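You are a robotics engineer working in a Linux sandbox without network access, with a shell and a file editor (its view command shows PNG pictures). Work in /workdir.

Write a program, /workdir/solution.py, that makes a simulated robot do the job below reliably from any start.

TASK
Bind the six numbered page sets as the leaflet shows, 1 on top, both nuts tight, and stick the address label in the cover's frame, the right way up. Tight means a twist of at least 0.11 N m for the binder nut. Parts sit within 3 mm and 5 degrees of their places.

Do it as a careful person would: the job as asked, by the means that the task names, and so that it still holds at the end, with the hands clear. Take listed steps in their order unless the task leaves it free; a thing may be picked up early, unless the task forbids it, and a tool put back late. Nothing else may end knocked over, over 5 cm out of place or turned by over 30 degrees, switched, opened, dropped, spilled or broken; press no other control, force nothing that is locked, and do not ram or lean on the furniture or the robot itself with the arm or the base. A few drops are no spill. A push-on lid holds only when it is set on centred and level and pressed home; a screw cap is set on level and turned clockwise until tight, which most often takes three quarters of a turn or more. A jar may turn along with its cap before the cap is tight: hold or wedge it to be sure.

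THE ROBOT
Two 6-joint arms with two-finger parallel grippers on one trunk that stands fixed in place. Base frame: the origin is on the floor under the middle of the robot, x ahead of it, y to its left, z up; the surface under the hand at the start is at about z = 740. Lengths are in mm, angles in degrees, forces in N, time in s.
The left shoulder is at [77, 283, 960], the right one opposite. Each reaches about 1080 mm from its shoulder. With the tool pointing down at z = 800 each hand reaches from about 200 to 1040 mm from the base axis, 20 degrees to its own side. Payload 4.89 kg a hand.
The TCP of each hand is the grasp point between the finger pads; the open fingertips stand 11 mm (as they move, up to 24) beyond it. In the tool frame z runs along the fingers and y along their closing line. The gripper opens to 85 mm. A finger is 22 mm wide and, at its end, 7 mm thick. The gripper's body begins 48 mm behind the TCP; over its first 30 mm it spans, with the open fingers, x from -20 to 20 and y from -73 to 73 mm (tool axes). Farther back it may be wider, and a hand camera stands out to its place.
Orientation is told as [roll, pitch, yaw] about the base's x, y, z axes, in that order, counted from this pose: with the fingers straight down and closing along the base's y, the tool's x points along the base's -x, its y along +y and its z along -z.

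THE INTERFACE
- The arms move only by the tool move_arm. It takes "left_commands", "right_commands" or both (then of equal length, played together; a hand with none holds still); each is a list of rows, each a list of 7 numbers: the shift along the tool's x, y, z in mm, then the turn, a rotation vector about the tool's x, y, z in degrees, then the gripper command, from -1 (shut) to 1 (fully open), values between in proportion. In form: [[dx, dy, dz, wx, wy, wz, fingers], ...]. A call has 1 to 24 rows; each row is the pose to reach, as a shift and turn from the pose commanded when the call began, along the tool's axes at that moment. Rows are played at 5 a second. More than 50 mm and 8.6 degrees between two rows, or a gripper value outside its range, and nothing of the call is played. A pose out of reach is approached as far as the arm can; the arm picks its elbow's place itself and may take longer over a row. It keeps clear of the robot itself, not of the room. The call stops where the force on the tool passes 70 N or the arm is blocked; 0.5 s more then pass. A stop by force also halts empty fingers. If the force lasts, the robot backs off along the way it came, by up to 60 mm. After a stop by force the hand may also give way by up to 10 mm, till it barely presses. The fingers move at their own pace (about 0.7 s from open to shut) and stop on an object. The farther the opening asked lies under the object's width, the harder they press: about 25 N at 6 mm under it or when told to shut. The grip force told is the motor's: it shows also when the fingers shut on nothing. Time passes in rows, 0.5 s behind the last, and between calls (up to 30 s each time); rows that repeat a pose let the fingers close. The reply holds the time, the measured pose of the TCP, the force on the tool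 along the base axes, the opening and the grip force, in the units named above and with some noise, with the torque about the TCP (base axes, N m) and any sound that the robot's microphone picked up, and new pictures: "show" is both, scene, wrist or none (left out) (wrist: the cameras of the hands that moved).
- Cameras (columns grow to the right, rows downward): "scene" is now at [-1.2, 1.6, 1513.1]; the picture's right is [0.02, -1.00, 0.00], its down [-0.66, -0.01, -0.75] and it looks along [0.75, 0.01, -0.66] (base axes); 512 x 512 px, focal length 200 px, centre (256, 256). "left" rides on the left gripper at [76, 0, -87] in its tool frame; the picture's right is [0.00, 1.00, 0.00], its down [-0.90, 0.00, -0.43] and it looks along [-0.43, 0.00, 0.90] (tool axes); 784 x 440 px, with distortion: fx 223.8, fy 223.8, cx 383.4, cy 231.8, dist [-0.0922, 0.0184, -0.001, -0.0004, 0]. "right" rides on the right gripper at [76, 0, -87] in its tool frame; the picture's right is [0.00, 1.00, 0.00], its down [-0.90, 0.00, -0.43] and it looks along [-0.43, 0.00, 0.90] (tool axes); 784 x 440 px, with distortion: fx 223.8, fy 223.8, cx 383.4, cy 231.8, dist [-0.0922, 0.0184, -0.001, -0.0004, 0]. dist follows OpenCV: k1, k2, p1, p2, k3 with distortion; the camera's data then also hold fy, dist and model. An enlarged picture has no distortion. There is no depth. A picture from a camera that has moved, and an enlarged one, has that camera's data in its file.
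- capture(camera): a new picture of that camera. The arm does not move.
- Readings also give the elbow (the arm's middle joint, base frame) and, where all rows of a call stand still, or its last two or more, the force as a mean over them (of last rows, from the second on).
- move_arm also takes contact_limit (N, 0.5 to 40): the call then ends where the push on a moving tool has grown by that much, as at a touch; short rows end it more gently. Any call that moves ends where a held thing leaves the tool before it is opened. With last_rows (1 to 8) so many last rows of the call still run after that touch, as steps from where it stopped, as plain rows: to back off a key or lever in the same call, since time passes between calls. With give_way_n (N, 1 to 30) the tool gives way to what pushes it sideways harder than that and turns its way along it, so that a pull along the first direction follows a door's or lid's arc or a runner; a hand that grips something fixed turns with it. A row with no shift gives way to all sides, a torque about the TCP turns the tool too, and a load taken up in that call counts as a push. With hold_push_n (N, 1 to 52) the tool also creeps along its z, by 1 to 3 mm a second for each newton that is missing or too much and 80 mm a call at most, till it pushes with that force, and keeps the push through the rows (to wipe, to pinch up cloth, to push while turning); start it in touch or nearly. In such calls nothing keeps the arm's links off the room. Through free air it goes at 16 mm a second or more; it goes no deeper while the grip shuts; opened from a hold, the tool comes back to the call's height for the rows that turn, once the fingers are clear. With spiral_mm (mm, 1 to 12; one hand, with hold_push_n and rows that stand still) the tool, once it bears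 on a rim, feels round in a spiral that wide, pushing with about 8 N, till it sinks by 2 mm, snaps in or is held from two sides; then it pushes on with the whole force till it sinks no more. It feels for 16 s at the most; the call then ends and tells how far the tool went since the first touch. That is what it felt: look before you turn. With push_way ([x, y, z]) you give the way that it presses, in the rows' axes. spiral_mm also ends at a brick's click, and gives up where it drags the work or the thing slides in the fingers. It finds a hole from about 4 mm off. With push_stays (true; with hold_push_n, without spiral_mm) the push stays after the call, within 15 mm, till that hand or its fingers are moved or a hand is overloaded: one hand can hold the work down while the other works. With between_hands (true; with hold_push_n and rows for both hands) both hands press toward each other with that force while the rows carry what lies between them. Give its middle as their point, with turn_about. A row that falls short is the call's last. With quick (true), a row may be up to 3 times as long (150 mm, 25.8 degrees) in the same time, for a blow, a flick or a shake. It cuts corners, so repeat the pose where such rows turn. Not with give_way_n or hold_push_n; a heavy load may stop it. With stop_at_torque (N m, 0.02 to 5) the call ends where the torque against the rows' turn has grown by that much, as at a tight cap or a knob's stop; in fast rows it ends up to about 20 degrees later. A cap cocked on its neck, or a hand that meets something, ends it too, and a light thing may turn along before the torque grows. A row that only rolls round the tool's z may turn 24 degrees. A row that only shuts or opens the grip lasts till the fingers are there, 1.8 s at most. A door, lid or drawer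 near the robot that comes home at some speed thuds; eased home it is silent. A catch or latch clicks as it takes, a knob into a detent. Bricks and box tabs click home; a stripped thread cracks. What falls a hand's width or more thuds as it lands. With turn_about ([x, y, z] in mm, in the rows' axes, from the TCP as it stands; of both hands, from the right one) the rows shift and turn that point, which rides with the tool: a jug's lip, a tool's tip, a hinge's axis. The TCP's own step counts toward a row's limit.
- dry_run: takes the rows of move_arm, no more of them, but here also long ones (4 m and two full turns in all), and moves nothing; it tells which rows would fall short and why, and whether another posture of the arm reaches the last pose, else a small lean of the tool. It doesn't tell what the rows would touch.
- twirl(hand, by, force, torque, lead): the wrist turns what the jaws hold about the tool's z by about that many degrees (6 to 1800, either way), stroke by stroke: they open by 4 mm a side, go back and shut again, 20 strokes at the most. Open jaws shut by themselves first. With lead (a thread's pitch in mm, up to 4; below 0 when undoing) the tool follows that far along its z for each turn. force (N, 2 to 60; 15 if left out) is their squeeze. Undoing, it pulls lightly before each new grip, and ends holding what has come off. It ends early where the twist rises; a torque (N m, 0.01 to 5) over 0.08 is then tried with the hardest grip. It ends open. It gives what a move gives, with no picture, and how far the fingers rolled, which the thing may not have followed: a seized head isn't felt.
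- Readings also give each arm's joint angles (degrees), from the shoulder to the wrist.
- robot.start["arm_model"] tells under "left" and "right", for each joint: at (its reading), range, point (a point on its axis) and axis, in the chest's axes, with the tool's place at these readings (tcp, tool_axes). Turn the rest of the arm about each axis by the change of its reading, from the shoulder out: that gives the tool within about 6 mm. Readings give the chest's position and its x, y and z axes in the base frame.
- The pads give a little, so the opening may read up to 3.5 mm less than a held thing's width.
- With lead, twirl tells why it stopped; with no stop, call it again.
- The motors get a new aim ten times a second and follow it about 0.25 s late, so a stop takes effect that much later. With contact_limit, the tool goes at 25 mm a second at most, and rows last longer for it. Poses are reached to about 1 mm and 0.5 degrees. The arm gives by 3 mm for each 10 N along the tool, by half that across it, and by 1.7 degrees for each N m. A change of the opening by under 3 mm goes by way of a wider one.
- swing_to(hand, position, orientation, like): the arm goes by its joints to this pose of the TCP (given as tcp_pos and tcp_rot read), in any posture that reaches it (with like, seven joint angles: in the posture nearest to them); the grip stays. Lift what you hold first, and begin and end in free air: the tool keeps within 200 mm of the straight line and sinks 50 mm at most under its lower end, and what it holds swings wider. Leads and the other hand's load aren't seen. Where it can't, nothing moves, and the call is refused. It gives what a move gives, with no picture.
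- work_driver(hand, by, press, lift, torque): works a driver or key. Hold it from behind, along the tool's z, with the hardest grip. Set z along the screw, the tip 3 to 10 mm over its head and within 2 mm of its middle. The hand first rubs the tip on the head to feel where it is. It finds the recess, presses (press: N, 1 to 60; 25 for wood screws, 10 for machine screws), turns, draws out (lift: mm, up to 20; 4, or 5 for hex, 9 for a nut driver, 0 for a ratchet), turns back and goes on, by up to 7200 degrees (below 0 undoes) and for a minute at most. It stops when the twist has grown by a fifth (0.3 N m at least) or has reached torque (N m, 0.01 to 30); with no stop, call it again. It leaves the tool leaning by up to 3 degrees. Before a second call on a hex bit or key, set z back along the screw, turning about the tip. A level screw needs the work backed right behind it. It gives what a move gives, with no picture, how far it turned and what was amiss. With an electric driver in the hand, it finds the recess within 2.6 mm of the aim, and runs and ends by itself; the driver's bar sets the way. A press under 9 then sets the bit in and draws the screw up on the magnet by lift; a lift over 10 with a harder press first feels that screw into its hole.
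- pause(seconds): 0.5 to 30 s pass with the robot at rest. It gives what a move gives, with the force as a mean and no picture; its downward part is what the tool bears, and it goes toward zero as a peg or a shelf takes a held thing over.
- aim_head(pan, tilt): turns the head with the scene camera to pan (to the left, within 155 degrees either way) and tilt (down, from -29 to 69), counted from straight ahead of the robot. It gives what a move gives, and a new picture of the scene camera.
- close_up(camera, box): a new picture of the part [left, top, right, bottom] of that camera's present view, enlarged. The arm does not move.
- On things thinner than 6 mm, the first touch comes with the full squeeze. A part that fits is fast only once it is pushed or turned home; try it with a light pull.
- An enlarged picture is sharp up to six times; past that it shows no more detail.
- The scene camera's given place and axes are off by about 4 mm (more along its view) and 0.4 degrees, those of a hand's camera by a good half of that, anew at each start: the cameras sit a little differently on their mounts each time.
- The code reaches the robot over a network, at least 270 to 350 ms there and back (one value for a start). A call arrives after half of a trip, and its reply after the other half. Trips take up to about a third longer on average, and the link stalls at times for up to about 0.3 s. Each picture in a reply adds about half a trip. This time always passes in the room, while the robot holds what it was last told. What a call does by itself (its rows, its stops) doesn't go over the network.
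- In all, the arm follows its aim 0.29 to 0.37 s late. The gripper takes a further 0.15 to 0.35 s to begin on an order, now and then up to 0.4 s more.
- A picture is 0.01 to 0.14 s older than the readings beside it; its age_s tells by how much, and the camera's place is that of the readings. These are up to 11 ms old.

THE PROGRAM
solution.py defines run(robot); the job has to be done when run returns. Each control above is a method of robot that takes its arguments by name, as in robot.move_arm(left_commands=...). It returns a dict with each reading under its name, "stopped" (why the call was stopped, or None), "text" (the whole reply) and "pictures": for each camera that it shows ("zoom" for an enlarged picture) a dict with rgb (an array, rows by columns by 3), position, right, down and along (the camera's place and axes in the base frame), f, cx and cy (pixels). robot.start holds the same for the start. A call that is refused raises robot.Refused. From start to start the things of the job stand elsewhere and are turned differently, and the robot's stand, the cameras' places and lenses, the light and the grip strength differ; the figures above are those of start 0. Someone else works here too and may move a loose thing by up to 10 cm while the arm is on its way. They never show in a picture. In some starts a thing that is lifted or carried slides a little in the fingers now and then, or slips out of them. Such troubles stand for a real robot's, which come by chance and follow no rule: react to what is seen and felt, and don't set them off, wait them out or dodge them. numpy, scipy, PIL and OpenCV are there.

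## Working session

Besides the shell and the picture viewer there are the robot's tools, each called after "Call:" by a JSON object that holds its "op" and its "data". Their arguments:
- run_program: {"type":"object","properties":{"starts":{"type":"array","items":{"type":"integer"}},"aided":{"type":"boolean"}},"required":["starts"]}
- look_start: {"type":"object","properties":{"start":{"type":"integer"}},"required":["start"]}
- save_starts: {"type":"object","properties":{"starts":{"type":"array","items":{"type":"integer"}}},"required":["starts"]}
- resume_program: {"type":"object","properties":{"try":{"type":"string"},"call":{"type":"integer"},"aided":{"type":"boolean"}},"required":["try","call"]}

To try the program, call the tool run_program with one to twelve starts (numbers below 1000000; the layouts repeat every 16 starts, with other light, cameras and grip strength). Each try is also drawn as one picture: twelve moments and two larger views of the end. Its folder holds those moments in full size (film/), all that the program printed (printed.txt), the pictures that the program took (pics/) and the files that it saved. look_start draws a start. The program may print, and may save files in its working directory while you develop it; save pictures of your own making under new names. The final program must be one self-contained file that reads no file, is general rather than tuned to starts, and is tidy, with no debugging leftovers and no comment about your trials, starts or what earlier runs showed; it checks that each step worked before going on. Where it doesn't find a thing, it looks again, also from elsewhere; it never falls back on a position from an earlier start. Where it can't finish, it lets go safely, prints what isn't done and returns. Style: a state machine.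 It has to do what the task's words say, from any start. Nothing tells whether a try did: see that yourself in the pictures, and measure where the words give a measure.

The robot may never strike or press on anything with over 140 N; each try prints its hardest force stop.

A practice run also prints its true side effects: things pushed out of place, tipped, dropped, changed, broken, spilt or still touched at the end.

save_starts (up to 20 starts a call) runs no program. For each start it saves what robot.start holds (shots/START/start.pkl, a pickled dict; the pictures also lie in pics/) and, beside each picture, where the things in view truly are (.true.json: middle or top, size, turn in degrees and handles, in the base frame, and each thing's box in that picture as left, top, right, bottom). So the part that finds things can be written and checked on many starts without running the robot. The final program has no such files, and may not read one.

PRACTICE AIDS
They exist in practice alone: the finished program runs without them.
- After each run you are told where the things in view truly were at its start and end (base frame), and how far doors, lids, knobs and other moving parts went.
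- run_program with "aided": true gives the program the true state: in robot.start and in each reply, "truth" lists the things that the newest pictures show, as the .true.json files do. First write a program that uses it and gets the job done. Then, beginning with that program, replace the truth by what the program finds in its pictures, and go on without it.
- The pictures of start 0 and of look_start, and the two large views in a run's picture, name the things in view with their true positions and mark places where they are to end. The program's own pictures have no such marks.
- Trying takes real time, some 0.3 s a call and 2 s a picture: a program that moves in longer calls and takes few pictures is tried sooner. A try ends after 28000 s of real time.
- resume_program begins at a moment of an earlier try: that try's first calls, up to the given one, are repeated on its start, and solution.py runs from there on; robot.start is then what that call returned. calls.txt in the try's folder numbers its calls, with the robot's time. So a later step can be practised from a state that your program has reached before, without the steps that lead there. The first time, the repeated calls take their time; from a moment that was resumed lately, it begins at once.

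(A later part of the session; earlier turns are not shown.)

```bash
cd /workdir; sed -n 1,400p src/d_job.py
```

```text
# ---------------------------------------------------------------- the job

# A loose part: how it is found, its sizes, where its holes are and its shape as spheres, both along its x axis.
Kind = namedtuple("Kind", "name shape turns thick width opening holes spheres")
CLAMP_BAR = Kind("clamp bar", BAR, 90, BAR_THICK, BAR_WIDTH, 30.0, (-POST_ASIDE, POST_ASIDE),
                 [(a, 0, 5, 9) for a in range(-66, 67, 22)])
BINDER_NUT = Kind("nut", NUT, 0, NUT_THICK, NUT_WIDTH, 38.0, (0,), [(0, 0, 7, 10)])
OVERTURNED = Pose(np.zeros(3), turn(X, 180))
ROLL_TILTS = range(36, -55, -15)    # the hand's tilts as it rolls a nut by a quarter turn

# A way to hold a part: the hand, its pose counted from the part, where it takes the part,
# and the heading at which it sets it on the binder.
Grasp = namedtuple("Grasp", "hand grip pick heading")


def nearer_hand(point):
    return min((RIGHT, LEFT), key=lambda hand: norm(point - SHOULDER[hand]))


def spheres_at(pose, kind):
    return np.array([(*pose.at(*sphere[:3]), sphere[3]) for sphere in kind.spheres])


def approach(hand, pose):
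    """The corridor along the fingers."""
    return corridor(hand, pose, -pose.R[:, 2])


class Job:
    """The state machine. Each state does one step, checks it and returns the next state."""

    def __init__(self, robot):
        self.rig = Rig(robot)
        self.posts = None           # midway between the posts' tips, x away from the robot
        self.rack = self.slots = None
        self.print = None           # the shape of the label's print
        self.frame = None           # the frame on the cover
        self.grasp = None           # how the part in hand is held
        self.calibrated = False
        self.sheets_on = 0
        self.bar_on = False
        self.turned = {}            # how far the nut on each side's post has been turned
        self.loose = []             # the sides whose nuts are to be tightened, in turn
        self.label_laid = self.label_on = False

    def run(self):
        state, setbacks = self.survey, Counter()
        while state:
            try:
                state = state()
            except Setback as setback:
                print(f"{state.__name__}: {setback}")
                step = tuple(self.undone())
                setbacks[step] += 1
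                if state == self.finish:
                    break
                state = self.recover if setbacks[step] < 4 else self.finish
        undone = self.undone()
        print("Not done: " + ", ".join(undone) if undone else "The binder is bound and labelled.")

    def undone(self):
        steps = [sheet.name for sheet in SHEETS[self.sheets_on:]] + ["clamp bar"] * (not self.bar_on)
        steps += ["nut"] * (2 - len(self.turned)) + ["tightening"] * bool(self.loose)
        return steps + ["label"] * (not self.label_on)

    def next_step(self):
        if not self.calibrated:
            return self.survey
        if self.sheets_on < len(SHEETS):
            return self.thread_sheet if self.grasp else self.pick_sheet
        if not self.bar_on:
            return self.set_bar if self.grasp else self.pick_bar
        if self.loose:
            return self.turn_nut
        if len(self.turned) < 2:
            return self.set_nut if self.grasp else self.pick_nut
        if not self.label_laid:
            return self.lay_label if self.grasp else self.peel_label
        return self.finish if self.label_on else self.press_label

    def recover(self):
        """Take stock of what is in hand, draw empty hands back and go on from there."""
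        rig = self.rig
        rig.call("pause", seconds=1.0)
        if self.grasp and len(self.turned) < 2 and rig.width(self.grasp.hand) < 0.9:
            print("The part has slipped out of the fingers.")
            self.grasp = None
        for hand in (LEFT, RIGHT):
            if not (self.grasp and self.grasp.hand == hand):
                rig.withdraw(hand)
            elif rig.pose(hand).p[2] > COVER_TOP:
                rig.move(hand, within_reach(hand, rig.aim[hand].moved(25 * Z)), step=5)
        return self.next_step()

    def finish(self):
        """Set down whatever is still in hand, and put both hands out of the way."""
        rig = self.rig
        if self.grasp:
            rig.lower(self.grasp.hand, rig.pose(self.grasp.hand).p[2] - TABLE, 4, step=5)
        for hand in (LEFT, RIGHT):
            rig.withdraw(hand)
        rig.park(LEFT, RIGHT)
        return None

    # ------------------------------------------------------------ finding things

    def overviews(self):
        """Groups of pictures of the table, with the point each one shows: from the head, then from the hands."""
        rig = self.rig
        rig.park(LEFT, RIGHT)
        points = [vec(860, y, 770) for y in (-500, -150, 200, 500)]
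        yield [(rig.look("scene", point, 330), point) for point in points]
        middle = self.posts.p[1] if self.posts else 0.0
        for x, aside in ((980, -30), (900, -330), (700, -150), (900, 300), (700, 200), (780, -560)):
            point = vec(x, middle + aside, TABLE)
            hand = nearer_hand(point)
            if rig.visit(hand, point, -150, 400, 24):
                yield [(rig.look(hand, point, 260), point)]

    def candidates(self, shape, height, angles, least):
        """Places on the table that look like a shape, the likeliest of each group of pictures first."""
        for group in self.overviews():
            hits = [hit for picture, point in group
                    for hit in find(picture, shape, level(*point[:2], height), (290, 250), angles, 3)]
            for hit in sorted(hits, key=lambda hit: -hit.score)[:4]:
                if hit.score > least:
                    NOTE("candidate", hit.score, hit.pose.p, hit.pose.yaw)
                    yield hit.pose

    def survey(self):
        rig = self.rig
        for hand in (LEFT, RIGHT):
            rig.move(hand, within_reach(hand, rig.aim[hand].at_height(1160)), rig.home(hand))
        rig.aim_head(0, 42)
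        binder = next(self.candidates(BINDER, BACK_COVER, span(15, 1), 0.5), None)
        if not binder:
            raise Setback("the binder is not in sight")
        self.set_posts(binder.at_height(POST_RIM) @ level(POST_BEHIND))
        behind = (binder @ level(220)).at_height(TABLE)
        leaflet = find(rig.look("scene", behind.p, 420), LEAFLET, behind, (120, 220), span(30, 3))[0]
        if leaflet.score > 0.5:
            rig.obstacles["leaflet"] = Box(leaflet.pose @ Pose(vec(60, 0, 128), turn(Y, 20)), vec(15, 215, 145))
        for side in (1, -1):
            around = binder @ level(-100, 310 * side)
            rack = find_rack(rig.look("scene", around.at(100, 0, 80), 300), around, (130, 170))
            if rack:
                self.set_rack(*rack)
                return self.calibrate
        raise Setback("the rack's tabs are not in sight")

    def set_posts(self, posts):
        self.posts = posts
        self.rig.obstacles.update(cradle=block(posts, 29, -90, 122, 808),
                                  stack=block(posts, 14, -154, 107, COVER_TOP + 1, 795),
                                  posts=block(posts, 12, -12, 54, 843))

    def set_rack(self, rack, slots):
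        self.rack, self.slots = rack, slots
        full = self.sheets_on < len(SHEETS)
        self.rig.obstacles["rack"] = block(rack, 230, -30, 108 if full else 75, 936 if full else 815)

    def calibrate(self):
        """Learn how each hand's camera sits, and with it the exact places of the posts and the rack."""
        rig = self.rig
        from_head = self.posts.p
        self.calibrate_camera(LEFT)
        rig.head_shift = rig.head_shift + self.posts.p - from_head
        self.set_rack(self.rack.moved(self.posts.p - from_head), self.slots)
        middle = self.rack.at_height(915).at(3 * SLOT_PITCH, 0, 0)
        rig.travel(LEFT, Pose(middle + self.rack.R @ vec(-170, 0, 165), tool_axes(self.rack.yaw, 10, 0)))
        rack = find_rack(rig.look(LEFT, middle, 130), self.rack, (45, 45))
        if not rack or rack[1] != self.slots:
            raise Setback("the head and the hand read the tabs differently")
        self.set_rack(*rack)
        self.calibrate_camera(RIGHT)
        self.calibrated = True
        return self.pick_sheet

    def calibrate_camera(self, hand):
        """Look at the posts from several sides, until three views agree."""
        rig = self.rig
        rig.mount[hand] = level()
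        sightings = []
        for view in ((90, 165, 15), (-90, 165, 15), WATCHING, (-60, 190, 21), (60, 190, 21), (130, 220, 27)):
            if not rig.visit(hand, self.posts.p, *view):
                continue
            picture = rig.look(hand, self.posts.p, 55 if sightings else 70)
            tips = find_post_tips(picture, self.posts, 16 if sightings else 25)
            if not tips:
                continue
            self.set_posts(pair_pose(*tips, Z))
            for earlier in itertools.combinations(sightings, 2):
                fit = fit_mount([*earlier, (picture.camera, tips)], self.posts)
                if fit:
                    rig.mount[hand] = fit[0]
                    self.set_posts(fit[1])
                    return
            sightings.append((picture.camera, tips))
        raise Setback("the posts are not in sight")

    def follow_posts(self, picture):
        """The binder has some play in its cradle, so the posts are measured anew for each part."""
        tips = find_post_tips(picture, self.posts, 6)
        NOTE("posts", tips and pair_pose(*tips, Z).p - self.posts.p, tips and norm(tips[1] - tips[0]))
        if tips and abs(norm(tips[1] - tips[0]) - 2 * POST_ASIDE) < 1.5:
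            self.set_posts(pair_pose(*tips, Z))

    # ------------------------------------------------------------ page sets and cover

    def over_posts(self, height, behind=0.0):
        """A sheet's pose with its holes at a height over the posts and its held edge raised."""
        return self.posts.at_height(height) @ Pose(behind * X, turn(Y, 13))

    def watch_posts(self):
        """Have the right hand look down on the posts."""
        rig = self.rig
        view = rig.viewpoint(RIGHT, self.posts.p, *WATCHING)
        if norm(view.p - rig.pose(RIGHT).p) > 25:
            rig.travel(RIGHT, view)

    def pick_sheet(self):
        rig = self.rig
        self.watch_posts()
        slot = self.slots[self.sheets_on]
        top = (self.rack @ level(slot * SLOT_PITCH - 2)).at_height(FIRST_SLOT_TOP + slot * SLOT_RISE)
        standing = top @ Pose((HOLE_INSET - SHEET_DEPTH) * Z, turn(Y, 90))

        def lifted(shift, lean):
            foot = standing.at(HOLE_INSET, 0, 0) + top.R @ shift
            return Pose(foot, top.R @ turn(Y, 90 - lean)) @ level(-HOLE_INSET)

        for aslant in (0, 10, 20, 30):
            axes = turn(X, -aslant) @ tool_axes(0, 0, 90)
            pick = top @ Pose(-18.5 * Z - FINGERTIP * axes[:, 2], axes)
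            if reachable(LEFT, lifted(20 * Z, 1.5) @ standing.inverse() @ pick, 8):
                break
        hovers = [top @ Pose(shift, turn(Y, -lean)) @ top.inverse() @ pick
                  for shift, lean in ((vec(-30, 0, 95), 18), (vec(0, 0, 42), 6))]
        rig.opening[LEFT] = 18.0
        rig.travel(LEFT, within_reach(LEFT, hovers[0]))
        rig.move(LEFT, hovers[1])
        if rig.touch(LEFT, pick, 8, step=15) is not None:
            raise Setback("the fingers met something over the rack")
        if not 0.9 < rig.fingers(LEFT, 0) < 4.5:
            raise Setback("no sheet is between the fingers")
        self.grasp = Grasp(LEFT, standing.inverse() @ rig.pose(LEFT), pick, self.posts.yaw)
        ways = [lifted(vec(*shift), lean) for shift, lean in (
            ((0, 0, 20), 1.5), ((0, 0, 44), 4), ((6, 0, 80), 10), ((5, 0, 125), 25), ((0, 0, 185), 45))]
        ways += [self.posts.at_height(height) @ Pose(vec(x, y, 0), turn(Y, slope))
                 for x, y, height, slope in ((-175, 200, 970, 25), (-175, 60, 950, 14), (-130, 0, 875, 13))]
        ways.append(self.over_posts(857, -34))
        rig.move(LEFT, *[within_reach(LEFT, way @ self.grasp.grip) for way in ways])
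        return self.thread_sheet

    def measure_sheet(self):
        """Hold the sheet just short of the posts, and see where both are. Returns the grip."""
        rig = self.rig
        hover = self.over_posts(855, -34) @ self.grasp.grip
        if norm(hover.p - rig.pose(LEFT).p) > 8:
            rig.move(LEFT, rig.aim[LEFT].at_height(hover.p[2]), hover, step=10)
        face = rig.pose(LEFT) @ self.grasp.grip.inverse() @ level(z=SHEET_THICK / 2)
        picture = rig.look(RIGHT, (face.p + self.posts.p) / 2, 65)
        self.follow_posts(picture)
        holes = find_holes(picture, face @ level(4), 16, 10, range(-3, 22, 3))
        if not holes:
            raise Setback("the sheet's holes are not in sight")
        NOTE("holes", holes.p - face.p, holes.yaw - face.yaw)
        self.grasp = self.grasp._replace(grip=(holes @ level(z=-SHEET_THICK / 2)).inverse() @ rig.pose(LEFT))
        return self.grasp.grip

    def thread_sheet(self):
        rig = self.rig
        self.watch_posts()
        for offset in ((0, 0), (0, 0), (-1.3, 0), (1.3, 0), (0, 1.3), (0, -1.3)):
            grip = self.measure_sheet()
            rig.move(LEFT, self.over_posts(846, -22) @ grip, self.over_posts(844, -12) @ grip)
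            rig.settle(LEFT, self.over_posts(840.5) @ level(*offset) @ grip, grip.inverse().p)
            free = rig.torque(LEFT, rig.pose(LEFT).p)
            rig.shift(LEFT, -14 * Z, step=3, rest=2)
            if abs((rig.torque(LEFT, rig.pose(LEFT).p) - free) @ self.posts.R[:, 1]) < 0.15:
                break
        else:
            raise Setback("the holes do not go over the posts")
        low = self.over_posts(BACK_COVER + self.sheets_on * SHEET_THICK + 2.5)
        rig.shift(LEFT, (low.p[2] - 826.5) * Z, step=4)
        rig.fingers(LEFT, 10)
        self.grasp = None
        clear = low @ level(-50) @ grip
        rig.move(LEFT, clear, step=10)
        raised = self.posts.R @ turn(Y, 15) @ self.posts.R.T @ clear.R
        rig.move(LEFT, Pose(clear.p + self.posts.R @ vec(-90, 60, 100), raised))
        return self.check_sheet

    def check_sheet(self):
        sheet = SHEETS[self.sheets_on]
        height = BACK_COVER + (self.sheets_on + 1) * SHEET_THICK
        place = (self.posts @ level(HOLE_INSET - SHEET_DEPTH / 2)).at_height(height)
        picture = self.rig.look(RIGHT, place.p, 125)
        hit = find(picture, lying(sheet), place, 15, span(6, 1))[0]
        NOTE("sheet", sheet.name, hit.score, hit.pose.p - place.p, hit.pose.yaw - place.yaw)
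        if hit.score < 0.35 or norm(hit.pose.p - place.p) > 5:
            raise Setback(f"{sheet.name} does not lie in its place")
        self.follow_posts(picture)
        self.sheets_on += 1
        self.set_rack(self.rack, self.slots)
        return self.next_step()

    # ------------------------------------------------------------ picking loose parts

    def labels(self):
        """Places where the label may lie on its feeder, each taken as an obstacle in its turn."""
        for label in self.candidates(LABEL, LABEL_ON_FEEDER, span(60, 3), 0.6):
            self.set_feeder(label)
            yield label

    def set_feeder(self, label):
        self.rig.obstacles.update(feeder=block(label, 112, -14, 62, LABEL_ON_FEEDER), label=Box(label, vec(36, 52, 2)))

    def measure(self, kind, hand, guess, reach):
        """The exact pose of a part within reach of a guess, or None. An overturned nut's z points down."""
        picture = self.rig.look(hand, guess.p, kind.shape.half[0] / 2 + reach + 10)
        top = guess.at_height(TABLE + kind.thick)
        rough = find(picture, kind.shape, top.moved(-2 * Z), reach, span(kind.turns, 3))[0]
        top = rough.pose.at_height(top.p[2])
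        if kind is BINDER_NUT:
            collar, hole = (find(picture, shape, top, 7)[0] for shape in (NUT_COLLAR, NUT_HOLE))
            exact = collar.pose @ OVERTURNED if collar.score > 1.3 else hole.pose if hole.score > 0.45 else None
            NOTE("hole", hole.score, collar.score)
        else:
            holes = find_holes(picture, top @ level(yaw=-90), 14, 5)
            exact = holes and holes @ level(yaw=90)
        NOTE(kind.name, rough.score, rough.pose.p, exact and exact.p, exact and exact.yaw)
        return exact.at_height(TABLE) if exact and rough.score > 1.0 else None

    def locate(self, kind):
        """Search the table for a part, and make sure of it with a close look."""
        for guess in self.candidates(kind.shape, TABLE + 0.7 * kind.thick, span(kind.turns, 3), 1.22):
            hand = nearer_hand(guess.p)
            for view in ((-150, 220, 27), (0, 220, 9)):
                part = self.rig.visit(hand, guess.p, *view) and self.measure(kind, hand, guess, 45)
                if part:
                    return part
        raise Setback(f"the {kind.name} is not to be found")

    def side(self):
        """The side, left being positive, of the post whose nut is being worked on."""
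        return self.loose[0] if self.loose else 1 if self.turned else -1

    def seat(self, kind, heading):
        """Where the bar or the next nut is to be set on."""
        if kind is CLAMP_BAR:
            return level(*self.posts.p[:2], COVER_TOP, heading)
        return level(*self.posts.at(0, POST_ASIDE * self.side(), 0)[:2], NUT_START, heading)

    def can_reach(self, hand, pose):
        """Whether the arm gets to a pose with its forearm clear of the table."""
        x, _, z = posture(hand, pose)[2]
        return reachable(hand, pose) and (z > TABLE + 80 or x < self.posts.p[0] - TABLE_EDGE - 80)

    def pinches(self, kind, part):
        """Ways to pinch a part, the handiest first: the hand, the grip, the part's pose and headings to set it on."""
        if kind is CLAMP_BAR:
            for tilt, hand, end in itertools.product((15, 5, 25, 35), (RIGHT, LEFT), (0, 180)):
                yield hand, pinch(tilt, 180), part @ level(yaw=end), self.posts.yaw + vec(90, -90)
            return
        choices = itertools.product((RIGHT, LEFT), (0, 10, 18, 25, 32, 40, 48, 56), (0, 180), span(165, 15))
        for hand, tilt, spin, aside in sorted(
                choices, key=lambda c: c[1] + abs(c[3]) / 10 + c[2] / 40 + 12 * (c[0] == LEFT)):
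            yield (hand, pinch(tilt, spin), level(*part.p, outward(hand, part.p) + aside),
                   outward(hand, self.seat(kind, 0).p) + vec(0, -25, 25))

    def plan_pick(self, kind, part):
        """The first pinch that the arm reaches with room to spare, else the roomiest; or None."""
        rig = self.rig
        best, best_room = None, 5.0
        for hand, grip, lying_at, headings in self.pinches(kind, part):
            ways = approach(hand, lying_at @ grip)
            headings = [heading for heading in headings
                        if all(reachable(hand, (self.seat(kind, heading) @ grip).moved(rise * Z)) for rise in (0, 28))]
            if (headings and all(self.can_reach(hand, way) for way in ways[:2])
                    and all(rig.in_sight(ways[2], part.at(hole, 0, kind.thick)) for hole in kind.holes)):
                rows = [ways[0], *route(hand, ways[0], ways[1:], 15)]
                room = min(rig.room(rows, kind.opening), rig.room(rows, 0, spheres_at(grip.inverse(), kind)) + 5)
                if room > best_room:
                    best, best_room = Grasp(hand, grip, ways[0], headings[0]), room
            if best_room > 10:
                break
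        return best

    def drag_paths(self, kind, part):
        """Shifts that slide a part into the open: back from the binder, along it, then any way."""
        spheres, boxes = spheres_at(level(), kind) * (1, 1, 1, 0.8), self.rig.obstacles.values()
        paths = [np.cumsum([0 * X, back * X, aside * Y, length * turn(Z, angle) @ X], axis=0)
                 for back, aside, length, angle in itertools.product(
                     (0, 55), span(320, 64), (70, 110, 150), range(0, 360, 20))]
        paths.sort(key=lambda path: np.linalg.norm(np.diff(path, axis=0), axis=1).sum()
                   + 10 * max(880, norm((part.p + path[-1] - SHOULDER[RIGHT])[:2])))
        least = min(5, clearance([part], spheres, boxes) - 1)
        for path in paths:
            places = [part.moved(shift) for shift in polyline(path)]
```

```bash
cd /workdir; sed -n 400,800p src/d_job.py; cat src/z_dev.py
```

```text
            places = [part.moved(shift) for shift in polyline(path)]
            if (spheres_at(places[-1], kind)[:, 0].min() > self.posts.p[0] - TABLE_EDGE + 35
                    and clearance(places[-1:], spheres, boxes) > 20 and clearance(places, spheres, boxes) > least):
                yield path

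    def presses(self, kind, part, least):
        """The hands and poses that can put shut fingertips on top of a part."""
        spots = sorted((0.94 * sphere[0] for sphere in kind.spheres), key=abs)
        for tilt, along, hand, aside, spin in itertools.product(
                range(12, 62, 8), spots, (RIGHT, LEFT), (0, -25, 25, -55, 55, -85, 85), (90, 180)):
            point = part.at(along, 0, kind.thick)
            press = pressing(point, tool_axes(outward(hand, point) + aside, tilt, spin))
            if self.can_reach(hand, press) and self.rig.room(approach(hand, press), 0) > least:
                yield hand, press

    def plan_drag(self, kind, part, plan):
        """The hand, its pose on the part, and shifts that bring the part to where a plan works, or at least nearer."""
        paths = list(self.drag_paths(kind, part))
        enough = list(itertools.islice((path for path in paths if plan(kind, part.moved(path[-1]))), 10))
        for least in (8, 1):
            presses = list(self.presses(kind, part, least))
            for path, (hand, press) in itertools.product(enough + paths, presses):
                if all(self.can_reach(hand, press.moved(shift)) for shift in path):
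                    rows = [press.moved(shift) for shift in polyline([*path, path[-1] + 40 * Z])]
                    if self.rig.room(rows, 0) > least:
                        return hand, press, path[1:]
        raise Setback(f"the {kind.name} is out of reach")

    def drag(self, kind, part, plan):
        """Slide a part that cannot be handled where it lies, with the fingertips on top of it."""
        rig = self.rig
        hand, press, shifts = self.plan_drag(kind, part, plan)
        NOTE("drag", hand, press.p, shifts)
        ways = approach(hand, press)
        rig.park(other(hand))
        rig.opening[hand] = 0.0
        rig.travel(hand, ways[4])
        rig.move(hand, ways[3], ways[2], ways[1], press.moved(7 * Z))
        if rig.touch(hand, press.moved(-5 * Z), 3) is None:
            raise Setback(f"the {kind.name} is not under the fingertips")
        rig.wipe(hand, [rig.aim[hand].moved(shift) for shift in shifts], 6)
        rig.move(hand, within_reach(hand, rig.aim[hand].moved(40 * Z)))

    def plan_rolls(self, kind, nut):
        """The hand and the heading with which there is room to roll a nut over, or None."""
        for hand, aside in itertools.product((RIGHT, LEFT), sorted(span(165, 15), key=abs)):
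            heading = outward(hand, nut.p) + aside
            poses = [rolling(nut.p + rise * Z, heading, tilt) for rise in (10, 70) for tilt in ROLL_TILTS]
            if all(self.can_reach(hand, pose) for pose in poses) and self.rig.room(poses, kind.opening) > 10:
                return hand, heading
        return None

    def turn_over(self, nut, hand, heading):
        """Roll an overturned nut onto its rim and then onto its collar."""
        rig, tilts = self.rig, ROLL_TILTS
        rig.park(other(hand))
        rig.opening[hand] = BINDER_NUT.opening
        rig.travel(hand, rolling(nut.p + 70 * Z, heading, tilts[0]))
        for offset in (vec(0, 0, 10), vec(-6.5, 0, 14.5)):
            point = nut.p + turn(Z, heading) @ offset
            rig.move(hand, rolling(point + 14 * Z, heading, tilts[0]))
            rig.touch(hand, rolling(point, heading, tilts[0]), 5)
            self.take_hold(hand, BINDER_NUT)
            rig.move(hand, *[rolling(point + 30 * Z, heading, tilt) for tilt in tilts])
            rig.lower(hand, 40, 3)
            rig.fingers(hand, BINDER_NUT.opening)
            rig.move(hand, *[rolling(point + 60 * Z, heading, tilt) for tilt in tilts[::-1]])

    def take_hold(self, hand, kind):
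        """Shut the fingers on a part. Returns their opening."""
        if abs(self.rig.fingers(hand, 0) - kind.width + 0.8) > 2.5:
            raise Setback(f"the {kind.name} is not between the fingers")
        return self.rig.width(hand)

    def find_grasp(self, kind):
        """Find a part, and bring it upright and within reach if need be. Returns a way to pinch it."""
        for _ in range(5):
            part = self.locate(kind)
            upright = part.R[2, 2] > 0
            plan, part = (self.plan_pick, part) if upright else (self.plan_rolls, part @ OVERTURNED)
            way = plan(kind, part)
            if not way:
                self.drag(kind, part, plan)
            elif upright:
                return way
            else:
                self.turn_over(part, *way)
        raise Setback(f"the {kind.name} is still out of reach")

    def pick_part(self, kind):
        rig = self.rig
        if not next(self.labels(), None):
            raise Setback("the label feeder is not in sight")
        grasp = self.find_grasp(kind)
        hand, ways = grasp.hand, approach(grasp.hand, grasp.pick)
        rig.park(other(hand))
        rig.opening[hand] = kind.opening
        rig.travel(hand, ways[4])
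        rig.move(hand, ways[3], ways[2])
        part = grasp.pick @ grasp.grip.inverse()
        seen = self.measure(kind, hand, part, 25)
        if not seen or norm(seen.p - part.p) > 8 or norm(turn_vector(part.R.T @ seen.R)) > 8:
            raise Setback(f"the {kind.name} has been moved")
        ways = approach(hand, seen @ grasp.grip)
        rig.move(hand, ways[1])
        if (rig.touch(hand, ways[0], 6, step=5) or 0) > 3:
            raise Setback("the fingers came down on something")
        self.take_hold(hand, kind)
        too_high = (rig.pose(hand) @ grasp.grip.inverse()).p[2] - TABLE
        self.grasp = grasp._replace(grip=grasp.grip.moved(too_high * Z), pick=ways[0])
        rig.move(hand, *ways[1:], step=30)

    def set_on(self, kind, goal, depth):
        """Lower the part in hand over the post tips until it has sunk by a depth, and let go of it."""
        rig = self.rig
        hand, grip = self.grasp[:2]

        def sunk():
            NOTE("sunk", POST_TOP - (rig.pose(hand) @ grip.inverse()).p[2], (rig.pose(hand) @ grip.inverse()).p - goal.p)
            return POST_TOP - (rig.pose(hand) @ grip.inverse()).p[2]

        hover = goal.at_height(POST_TOP + 4) @ grip
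        rig.move(hand, hover.moved(5 * Z))
        rig.settle(hand, hover, grip.inverse().p)
        rig.lower(hand, depth + 8, 4, step=2)
        if sunk() < 1.8:
            rig.feel_for_hole(hand)
        if sunk() < depth - 1.2:
            rig.move(hand, hover.moved(5 * Z))
            raise Setback(f"the {kind.name} does not go over the post")
        rig.fingers(hand, kind.opening)
        self.grasp = None
        rig.move(hand, *corridor(hand, rig.aim[hand])[1:3])

    # ------------------------------------------------------------ clamp bar

    def pick_bar(self):
        self.pick_part(CLAMP_BAR)
        return self.set_bar

    def set_bar(self):
        rig = self.rig
        hand, grip, _, heading = self.grasp
        beside = (self.seat(CLAMP_BAR, heading) @ grip).moved(self.posts.R @ vec(-60, 0, 26))
        rig.travel(hand, corridor(hand, beside)[2], spheres_at(grip.inverse(), CLAMP_BAR))
        rig.move(hand, beside)
        face = rig.pose(hand) @ grip.inverse() @ level(z=BAR_THICK, yaw=-90)
        holes = find_holes(rig.look(hand, face.p, 55), face, 14, 2)
        if not holes:
            raise Setback("the bar's holes are not in sight")
        NOTE("bar in hand", face.inverse().at(*holes.p), holes.yaw - face.yaw)
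        self.grasp = self.grasp._replace(grip=(holes @ level(z=-BAR_THICK, yaw=90)).inverse() @ rig.pose(hand))
        seat = self.seat(CLAMP_BAR, self.posts.yaw + 90 * np.sign(math.sin(math.radians(heading - self.posts.yaw))))
        self.set_on(CLAMP_BAR, seat, POST_TOP - COVER_TOP - 1.5)
        top = seat.moved(BAR_THICK * Z)
        picture = rig.look(hand, top.p, 75)
        hit = find(picture, BAR_ON_COVER, top, 10, span(4, 1))[0]
        NOTE("bar on", hit.score, hit.pose.p - top.p, hit.pose.yaw - top.yaw)
        if hit.score < 0.5 or norm(hit.pose.p - top.p) > 6:
            raise Setback("the bar does not lie on the cover")
        self.follow_posts(picture)
        self.bar_on = True
        return self.pick_nut

    # ------------------------------------------------------------ nuts

    def pick_nut(self):
        self.pick_part(BINDER_NUT)
        return self.set_nut

    def gauge_nut(self):
        """Touch the cover with the nut, to learn how deep it sits in the fingers. Returns the grip."""
        rig = self.rig
        hand, grip, _, heading = self.grasp
        ways = corridor(hand, self.seat(BINDER_NUT, heading).at_height(COVER_TOP).moved(-45 * X) @ grip)
        rig.travel(hand, ways[3], spheres_at(grip.inverse(), BINDER_NUT))
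        rig.move(hand, ways[2], ways[1], ways[0].moved(10 * Z))
        if rig.lower(hand, 18, 3, step=2) is None:
            raise Setback("the nut does not meet the cover")
        NOTE("gauge", rig.pose(hand).p[2] - ways[0].p[2])
        grip = grip.moved((rig.pose(hand).p[2] - ways[0].p[2]) * Z)
        rig.move(hand, ways[0].moved(34 * Z))
        return grip

    def set_nut(self):
        rig = self.rig
        hand, _, _, heading = self.grasp
        grip = self.gauge_nut()
        rig.move(hand, (self.seat(BINDER_NUT, heading) @ grip).moved(20 * Z))
        top = rig.pose(hand) @ grip.inverse() @ level(z=NUT_THICK)
        hole = find(rig.look(hand, top.p, 25), NUT_HOLE, top, 8)[0]
        NOTE("nut in hand", hole.score, top.inverse().at(*hole.pose.p))
        if hole.score < 0.3:
            raise Setback("the nut's hole is not in sight")
        self.grasp = self.grasp._replace(grip=grip.moved(-top.inverse().at(*hole.pose.p)))
        self.set_on(BINDER_NUT, self.seat(BINDER_NUT, heading), POST_TOP - NUT_START)
        self.follow_nut(hand, NUT_START)
        side = self.side()
        self.loose = [side, -side, side] if self.turned else [side]     # tightening one nut eases the other
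        self.turned[side] = 0.0
        return self.turn_nut

    def follow_nut(self, hand, height):
        """See that the nut sits on its post at this height, and where the post now is."""
        top = self.seat(BINDER_NUT, 0).at_height(height + NUT_THICK)
        hole = find(self.rig.look(hand, top.p, 25), NUT_HOLE, top, 6)[0]
        NOTE("nut on post", hole.score, hole.pose.p - top.p)
        if hole.score < 0.3:
            raise Setback("the nut is not on its post")
        self.set_posts(self.posts.moved(hole.pose.p - top.p))

    def plan_strokes(self, post):
        """The hand, its grip and the headings between which it turns the nut, whole eighths of a turn apart."""
        hands = sorted((RIGHT, LEFT), key=lambda hand: norm(self.rig.pose(hand).p - post))
        for tilt, hand in itertools.product((0, 8, 14, 20, 26, 32), hands):
            middle, grip = outward(hand, post), pinch(tilt, 0)
            for half in (112.5, 90, 67.5):
                poses = [level(*post[:2], NUT_START, middle + aside) @ grip for aside in span(half, 15)]
                if (all(reachable(hand, pose, 8) for pose in poses)
                        and self.rig.room([pose.moved(20 * Z) for pose in poses], BINDER_NUT.opening) > 8):
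                    return hand, grip, middle + half, middle - half
        raise Setback("no hand can turn the nut")

    def turn_nut(self):
        """Turn a nut briskly while it runs free, then in small steps with the twist measured."""
        rig, side = self.rig, self.side()
        post, seated = self.seat(BINDER_NUT, 0).p, COVER_TOP + BAR_THICK
        hand, grip, first, last = self.plan_strokes(post)

        def holding(heading, ahead=0.0):
            sunk = THREAD_PITCH * (self.turned[side] + ahead) / 360
            return level(*post[:2], max(seated, NUT_START - sunk), heading) @ grip

        def screw(start, end, **options):
            """Returns the heading reached."""
            rows = route(hand, rig.aim[hand], [holding(angle, start - angle) for angle in stages(start, end, 8)])
            if rig.play(hand, rows + rows[-1:] * 2, **options):
                middle = (start + end) / 2
                end = middle + (level(yaw=-middle) @ rig.pose(hand) @ grip.inverse()).yaw
            self.turned[side] += start - end
            return end

        rig.park(other(hand))
        rig.opening[hand] = BINDER_NUT.opening
        ways = corridor(hand, holding(first))
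        rig.travel(hand, ways[2])
        rig.move(hand, ways[1])
        rig.move(hand, ways[0], step=8, rest=3)
        heading, narrowest, greatest = first, self.take_hold(hand, BINDER_NUT), 0.0
        easy_steps = 0 if self.turned[side] else 3
        for _ in range(70):
            if heading <= last:
                rig.fingers(hand, BINDER_NUT.opening)
                rig.follow(hand, [holding(angle) for angle in stages(last, first, 22) + [first] * 3], quick=True)
                heading, narrowest = first, self.take_hold(hand, BINDER_NUT)
            if easy_steps >= 3:
                heading = screw(heading, last, stop_at_torque=0.09)
                easy_steps = 0 if rig.now["stopped"] else 3
                continue
            heading = screw(heading, max(last, heading - 5))
            twist = rig.twist(hand, post)
            NOTE("creep", side, self.turned[side], twist)
            greatest, narrowest = max(greatest, twist), min(narrowest, rig.width(hand))
            riding_over_corners = rig.width(hand) > narrowest + 1.2
            if greatest >= (TIGHT if riding_over_corners else WELL_TIGHT):
                break
            easy_steps = easy_steps + 1 if abs(twist) < TIGHT / 2 and not riding_over_corners else 0
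        else:
            raise Setback("the nut does not get tight")
        rig.fingers(hand, BINDER_NUT.opening)
        rig.move(hand, *corridor(hand, rig.aim[hand])[1:3])
        self.follow_nut(hand, seated)
        self.loose.pop(0)
        return self.next_step()

    # ------------------------------------------------------------ label

    def fingertips(self, *point):
        """The left hand's pose with its shut fingertips at a point over the frame."""
        for tilt in range(12, 45, 3):
            axes = tool_axes(outward(LEFT, self.frame.p), tilt, -90)
            if reachable(LEFT, Pose(self.frame.at(30, -42, 20) - FINGERTIP * axes[:, 2], axes), 8):
                break
        return pressing(self.frame.at(*point), axes)

    def watch_frame(self):
        """Have the left hand look down on the cover, and measure the frame. Returns the picture."""
        rig = self.rig
        guess = (self.posts @ level(-FRAME_AHEAD)).at_height(COVER_TOP)
        rig.opening[LEFT] = 85.0
        rig.travel(LEFT, rig.viewpoint(LEFT, guess.p, -150, 215, 18))
        picture = rig.look(LEFT, guess.p, 70)
        frame = find(picture, FRAME, guess, 10, span(4, 0.5))[0]
        NOTE("frame", frame.score, frame.pose.p - guess.p, frame.pose.yaw - guess.yaw)
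        if frame.score < 0.4:
            raise Setback("the frame is not in sight")
        self.frame = frame.pose
        return picture

    def locate_label(self):
        """Search for the label, make sure of it with a close look and learn its print."""
        rig = self.rig
        for guess in self.labels():
            if rig.visit(RIGHT, guess.p, 90, 210, 15):
                rough = find(rig.look(RIGHT, guess.p, 130), LABEL, guess, 110, span(45, 3))[0]
                picture = rig.look(RIGHT, rough.pose.p, 70)
                exact = find(picture, LABEL_EDGES, rough.pose, 8, span(5, 0.5))[0]
                NOTE("label", rough.score, exact.score, exact.pose.p, exact.pose.yaw)
                if rough.score > 0.55 and exact.score > 0.35:
                    self.set_feeder(exact.pose)
                    self.print = printed(picture, exact.pose)
                    return exact.pose
        raise Setback("the label is not to be found")

    def peel_label(self):
        rig = self.rig
        label, grip = self.locate_label(), label_grip(67)
        rig.opening[RIGHT] = 24.0
        rig.travel(RIGHT, label @ level(-70, 0, 90) @ grip)
        rig.move(RIGHT, label @ level(-55, 0, 45) @ grip)
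        again = find(rig.look(RIGHT, label.p, 60), self.print, label, 10, span(4, 1))[0]
        NOTE("label again", again.score, again.pose.p - label.p, again.pose.yaw - label.yaw)
        if again.score < 0.45 or norm(again.pose.p - label.p) > 7:
            raise Setback("the feeder has been moved")
        rig.move(RIGHT, label @ level(-45) @ grip)
        if rig.touch(RIGHT, label @ grip, 5, step=5) is not None:
            raise Setback("the fingers met something at the feeder")
        rig.fingers(RIGHT, 0)
        self.grasp = Grasp(RIGHT, label_grip(72), label @ grip, self.posts.yaw)
        peeling = [label @ Pose(vec(0, -10, rise), turn(X, -roll)) @ level(0, 10) @ grip
                   for roll, rise in ((4, 0), (8, 0), (12, 0), (14, 2), (14, 5), (14, 10), (12, 20), (0, 70))]
        rig.move(RIGHT, *peeling, step=5)
        return self.lay_label

    def lay_label(self):
        """Lay the label's free end in the frame, pin it with the other hand and draw the fingers out."""
        rig = self.rig
        self.watch_frame()
        frame, grip = self.frame, self.grasp.grip
        wanted = frame @ level(0, 0.6, 1.5)
        aim = wanted @ level(z=8.5)
        rig.move(RIGHT, aim @ level(-70, -60, 60) @ grip, aim @ level(z=36) @ grip)
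        for _ in range(5):
            rig.move(RIGHT, aim @ grip, step=6)
            label = find(rig.look(LEFT, frame.p, 70), self.print, wanted, 22, span(15, 0.5))[0]
            NOTE("print", label.score, frame.inverse().at(*label.pose.p), label.pose.yaw - frame.yaw)
            if label.score < 0.45:
                self.grasp = None
                raise Setback("the label is not in the fingers")
            if norm(label.pose.p - wanted.p) < 1.0 and abs(label.pose.yaw - wanted.yaw) < 1.6:
                break
            aim = wanted @ label.pose.inverse() @ aim
        rig.opening[LEFT] = 0.0
        rig.move(LEFT, within_reach(LEFT, self.fingertips(6, 35, 70)), self.fingertips(6, 20, 16))
        if rig.lower(LEFT, 22, 3) is None:
            raise Setback("the fingertips do not meet the label")
        rig.play(LEFT, [rig.aim[LEFT]] * 8, hold_push_n=20, push_stays=True)
        rig.fingers(RIGHT, 5)
        self.grasp, self.label_laid = None, True
        rig.shift(RIGHT, frame.R @ vec(-11, -26, 0), step=1.2)
        rig.move(RIGHT, rig.aim[RIGHT] @ level(z=-50), (rig.aim[RIGHT] @ level(z=-100)).moved(vec(0, -100, 60)))
        return self.press_label

    def press_label(self):
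        rig = self.rig
        rig.opening[LEFT] = 0.0
        for aside in (20, 0, -20, -39, 39):
            rig.shift(LEFT, 14 * Z)
            rig.move(LEFT, *[self.fingertips(-24, aside, z) for z in (9, 2)], step=15)
            rig.wipe(LEFT, [self.fingertips(27, aside, 0)], 6)
        rig.move(LEFT, rig.aim[LEFT].moved(15 * Z), within_reach(LEFT, self.fingertips(0, 35, 70)))
        return self.inspect

    def inspect(self):
        picture = self.watch_frame()
        label = find(picture, self.print, self.frame.moved(0.3 * Z), 10, span(8, 0.5))[0]
        NOTE("end", label.score, self.frame.inverse().at(*label.pose.p), label.pose.yaw - self.frame.yaw)
        if label.score < 0.45:
            raise Setback("the label does not lie flat in the frame")
        self.label_on = norm(label.pose.p - self.frame.p) < 3 and abs(label.pose.yaw - self.frame.yaw) < 5
        if not self.label_on:
            print("The label is stuck off the frame's middle.")
        return self.finish


def run(robot):
    Job(robot).run()


# ---- dev tail
import pickle, traceback, base64
np.set_printoptions(precision=2, suppress=True, linewidth=200)
LOG = open('log.txt', 'w')
NCALL = [0]
def NOTE(*a):
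    print('   #', *[round(v, 3) if isinstance(v, float) else v for v in a], file=LOG, flush=True)
_call = Rig.call
def call(self, control, **kw):
    r = _call(self, control, **kw)
    NCALL[0] += 1
    if r.get('time', 0) > 1700: raise SystemExit('too long')
    hs = [h for h in (LEFT, RIGHT) if h + '_commands' in kw]
    if hs:
        h = hs[0]
        print(NCALL[0], r['time'], h[0], len(kw[h + '_commands']), r[h + '_tcp_pos'], r[h + '_tcp_rot'], 'F', r[h + '_contact_force'], 'T', r[h + '_ft_torque'], 'w', r[h + '_width'], r[h + '_finger_force'],
              (r['stopped'] or '')[:110], *[l for l in r['text'].split('\n') if 'sound' in l.lower() or 'microphone' in l.lower()], file=LOG, flush=True)
    else:
        print(NCALL[0], r.get('time'), control, kw.get('camera', ''), *([r[kw['camera'] + k] for k in ('_tcp_pos', '_tcp_rot')] if kw.get('camera', 'scene') != 'scene' else []), file=LOG, flush=True)
    for t in self.now.pop('truth', []) if self.now is not self.robot.start else []:
        TRUTH[t['name'], t['centre'][2] > 825] = t
        key = (t['name'], tuple(t['centre']), t['yaw'], t['tilt'])
        if key not in SEEN:
            SEEN.add(key); print('      T', *key, t['foot_top_z'], file=LOG, flush=True)
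    return r
SEEN = set()
TRUTH = {}
Rig.call = call
def wrap(name):
    f = getattr(Job, name)
    def g(self):
        print('==', name, 'after call', NCALL[0], file=LOG, flush=True)
        d = {k: v for k, v in self.__dict__.items() if k not in ('rig', 'print')}
        r = {k: v for k, v in self.rig.__dict__.items() if k not in ('robot', 'now', 'lens')}
        r['lens'] = {c: {k: (v if k != 'rgb' else v.shape) for k, v in l.items()} for c, l in self.rig.lens.items()}
        with np.printoptions(precision=6, threshold=99999, linewidth=99999):
            print(NCALL[0], repr((name, d, r)).replace('\n', ' '), file=open('states.txt', 'a'))
        try:
            return f(self)
        except Setback as e:
            print('!! SETBACK', name, e, file=LOG, flush=True); raise
    g.__name__ = name
    setattr(Job, name, g)
for n in STATES if 'STATES' in globals() else 'recover finish survey calibrate pick_sheet thread_sheet check_sheet find_feeder pick_bar set_bar pick_nut set_nut turn_nut peel_label lay_label press_label inspect'.split():
    if hasattr(Job, n): wrap(n)
array = np.array
float32 = np.float32
RESUME = None
def run(robot):
    if RESUME:
        robot.start = {**robot.pause(seconds=0.5), 'pictures': {}}
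    job = Job(robot)
    if RESUME:
        NCALL[0], (name, d, r) = RESUME
        NCALL[0] += 1
        for l in r['lens'].values(): l['rgb'] = np.zeros(l['rgb'], np.uint8)
        job.__dict__.update(d); job.rig.__dict__.update(r)
        job.survey = getattr(job, name)
    job.run()
```

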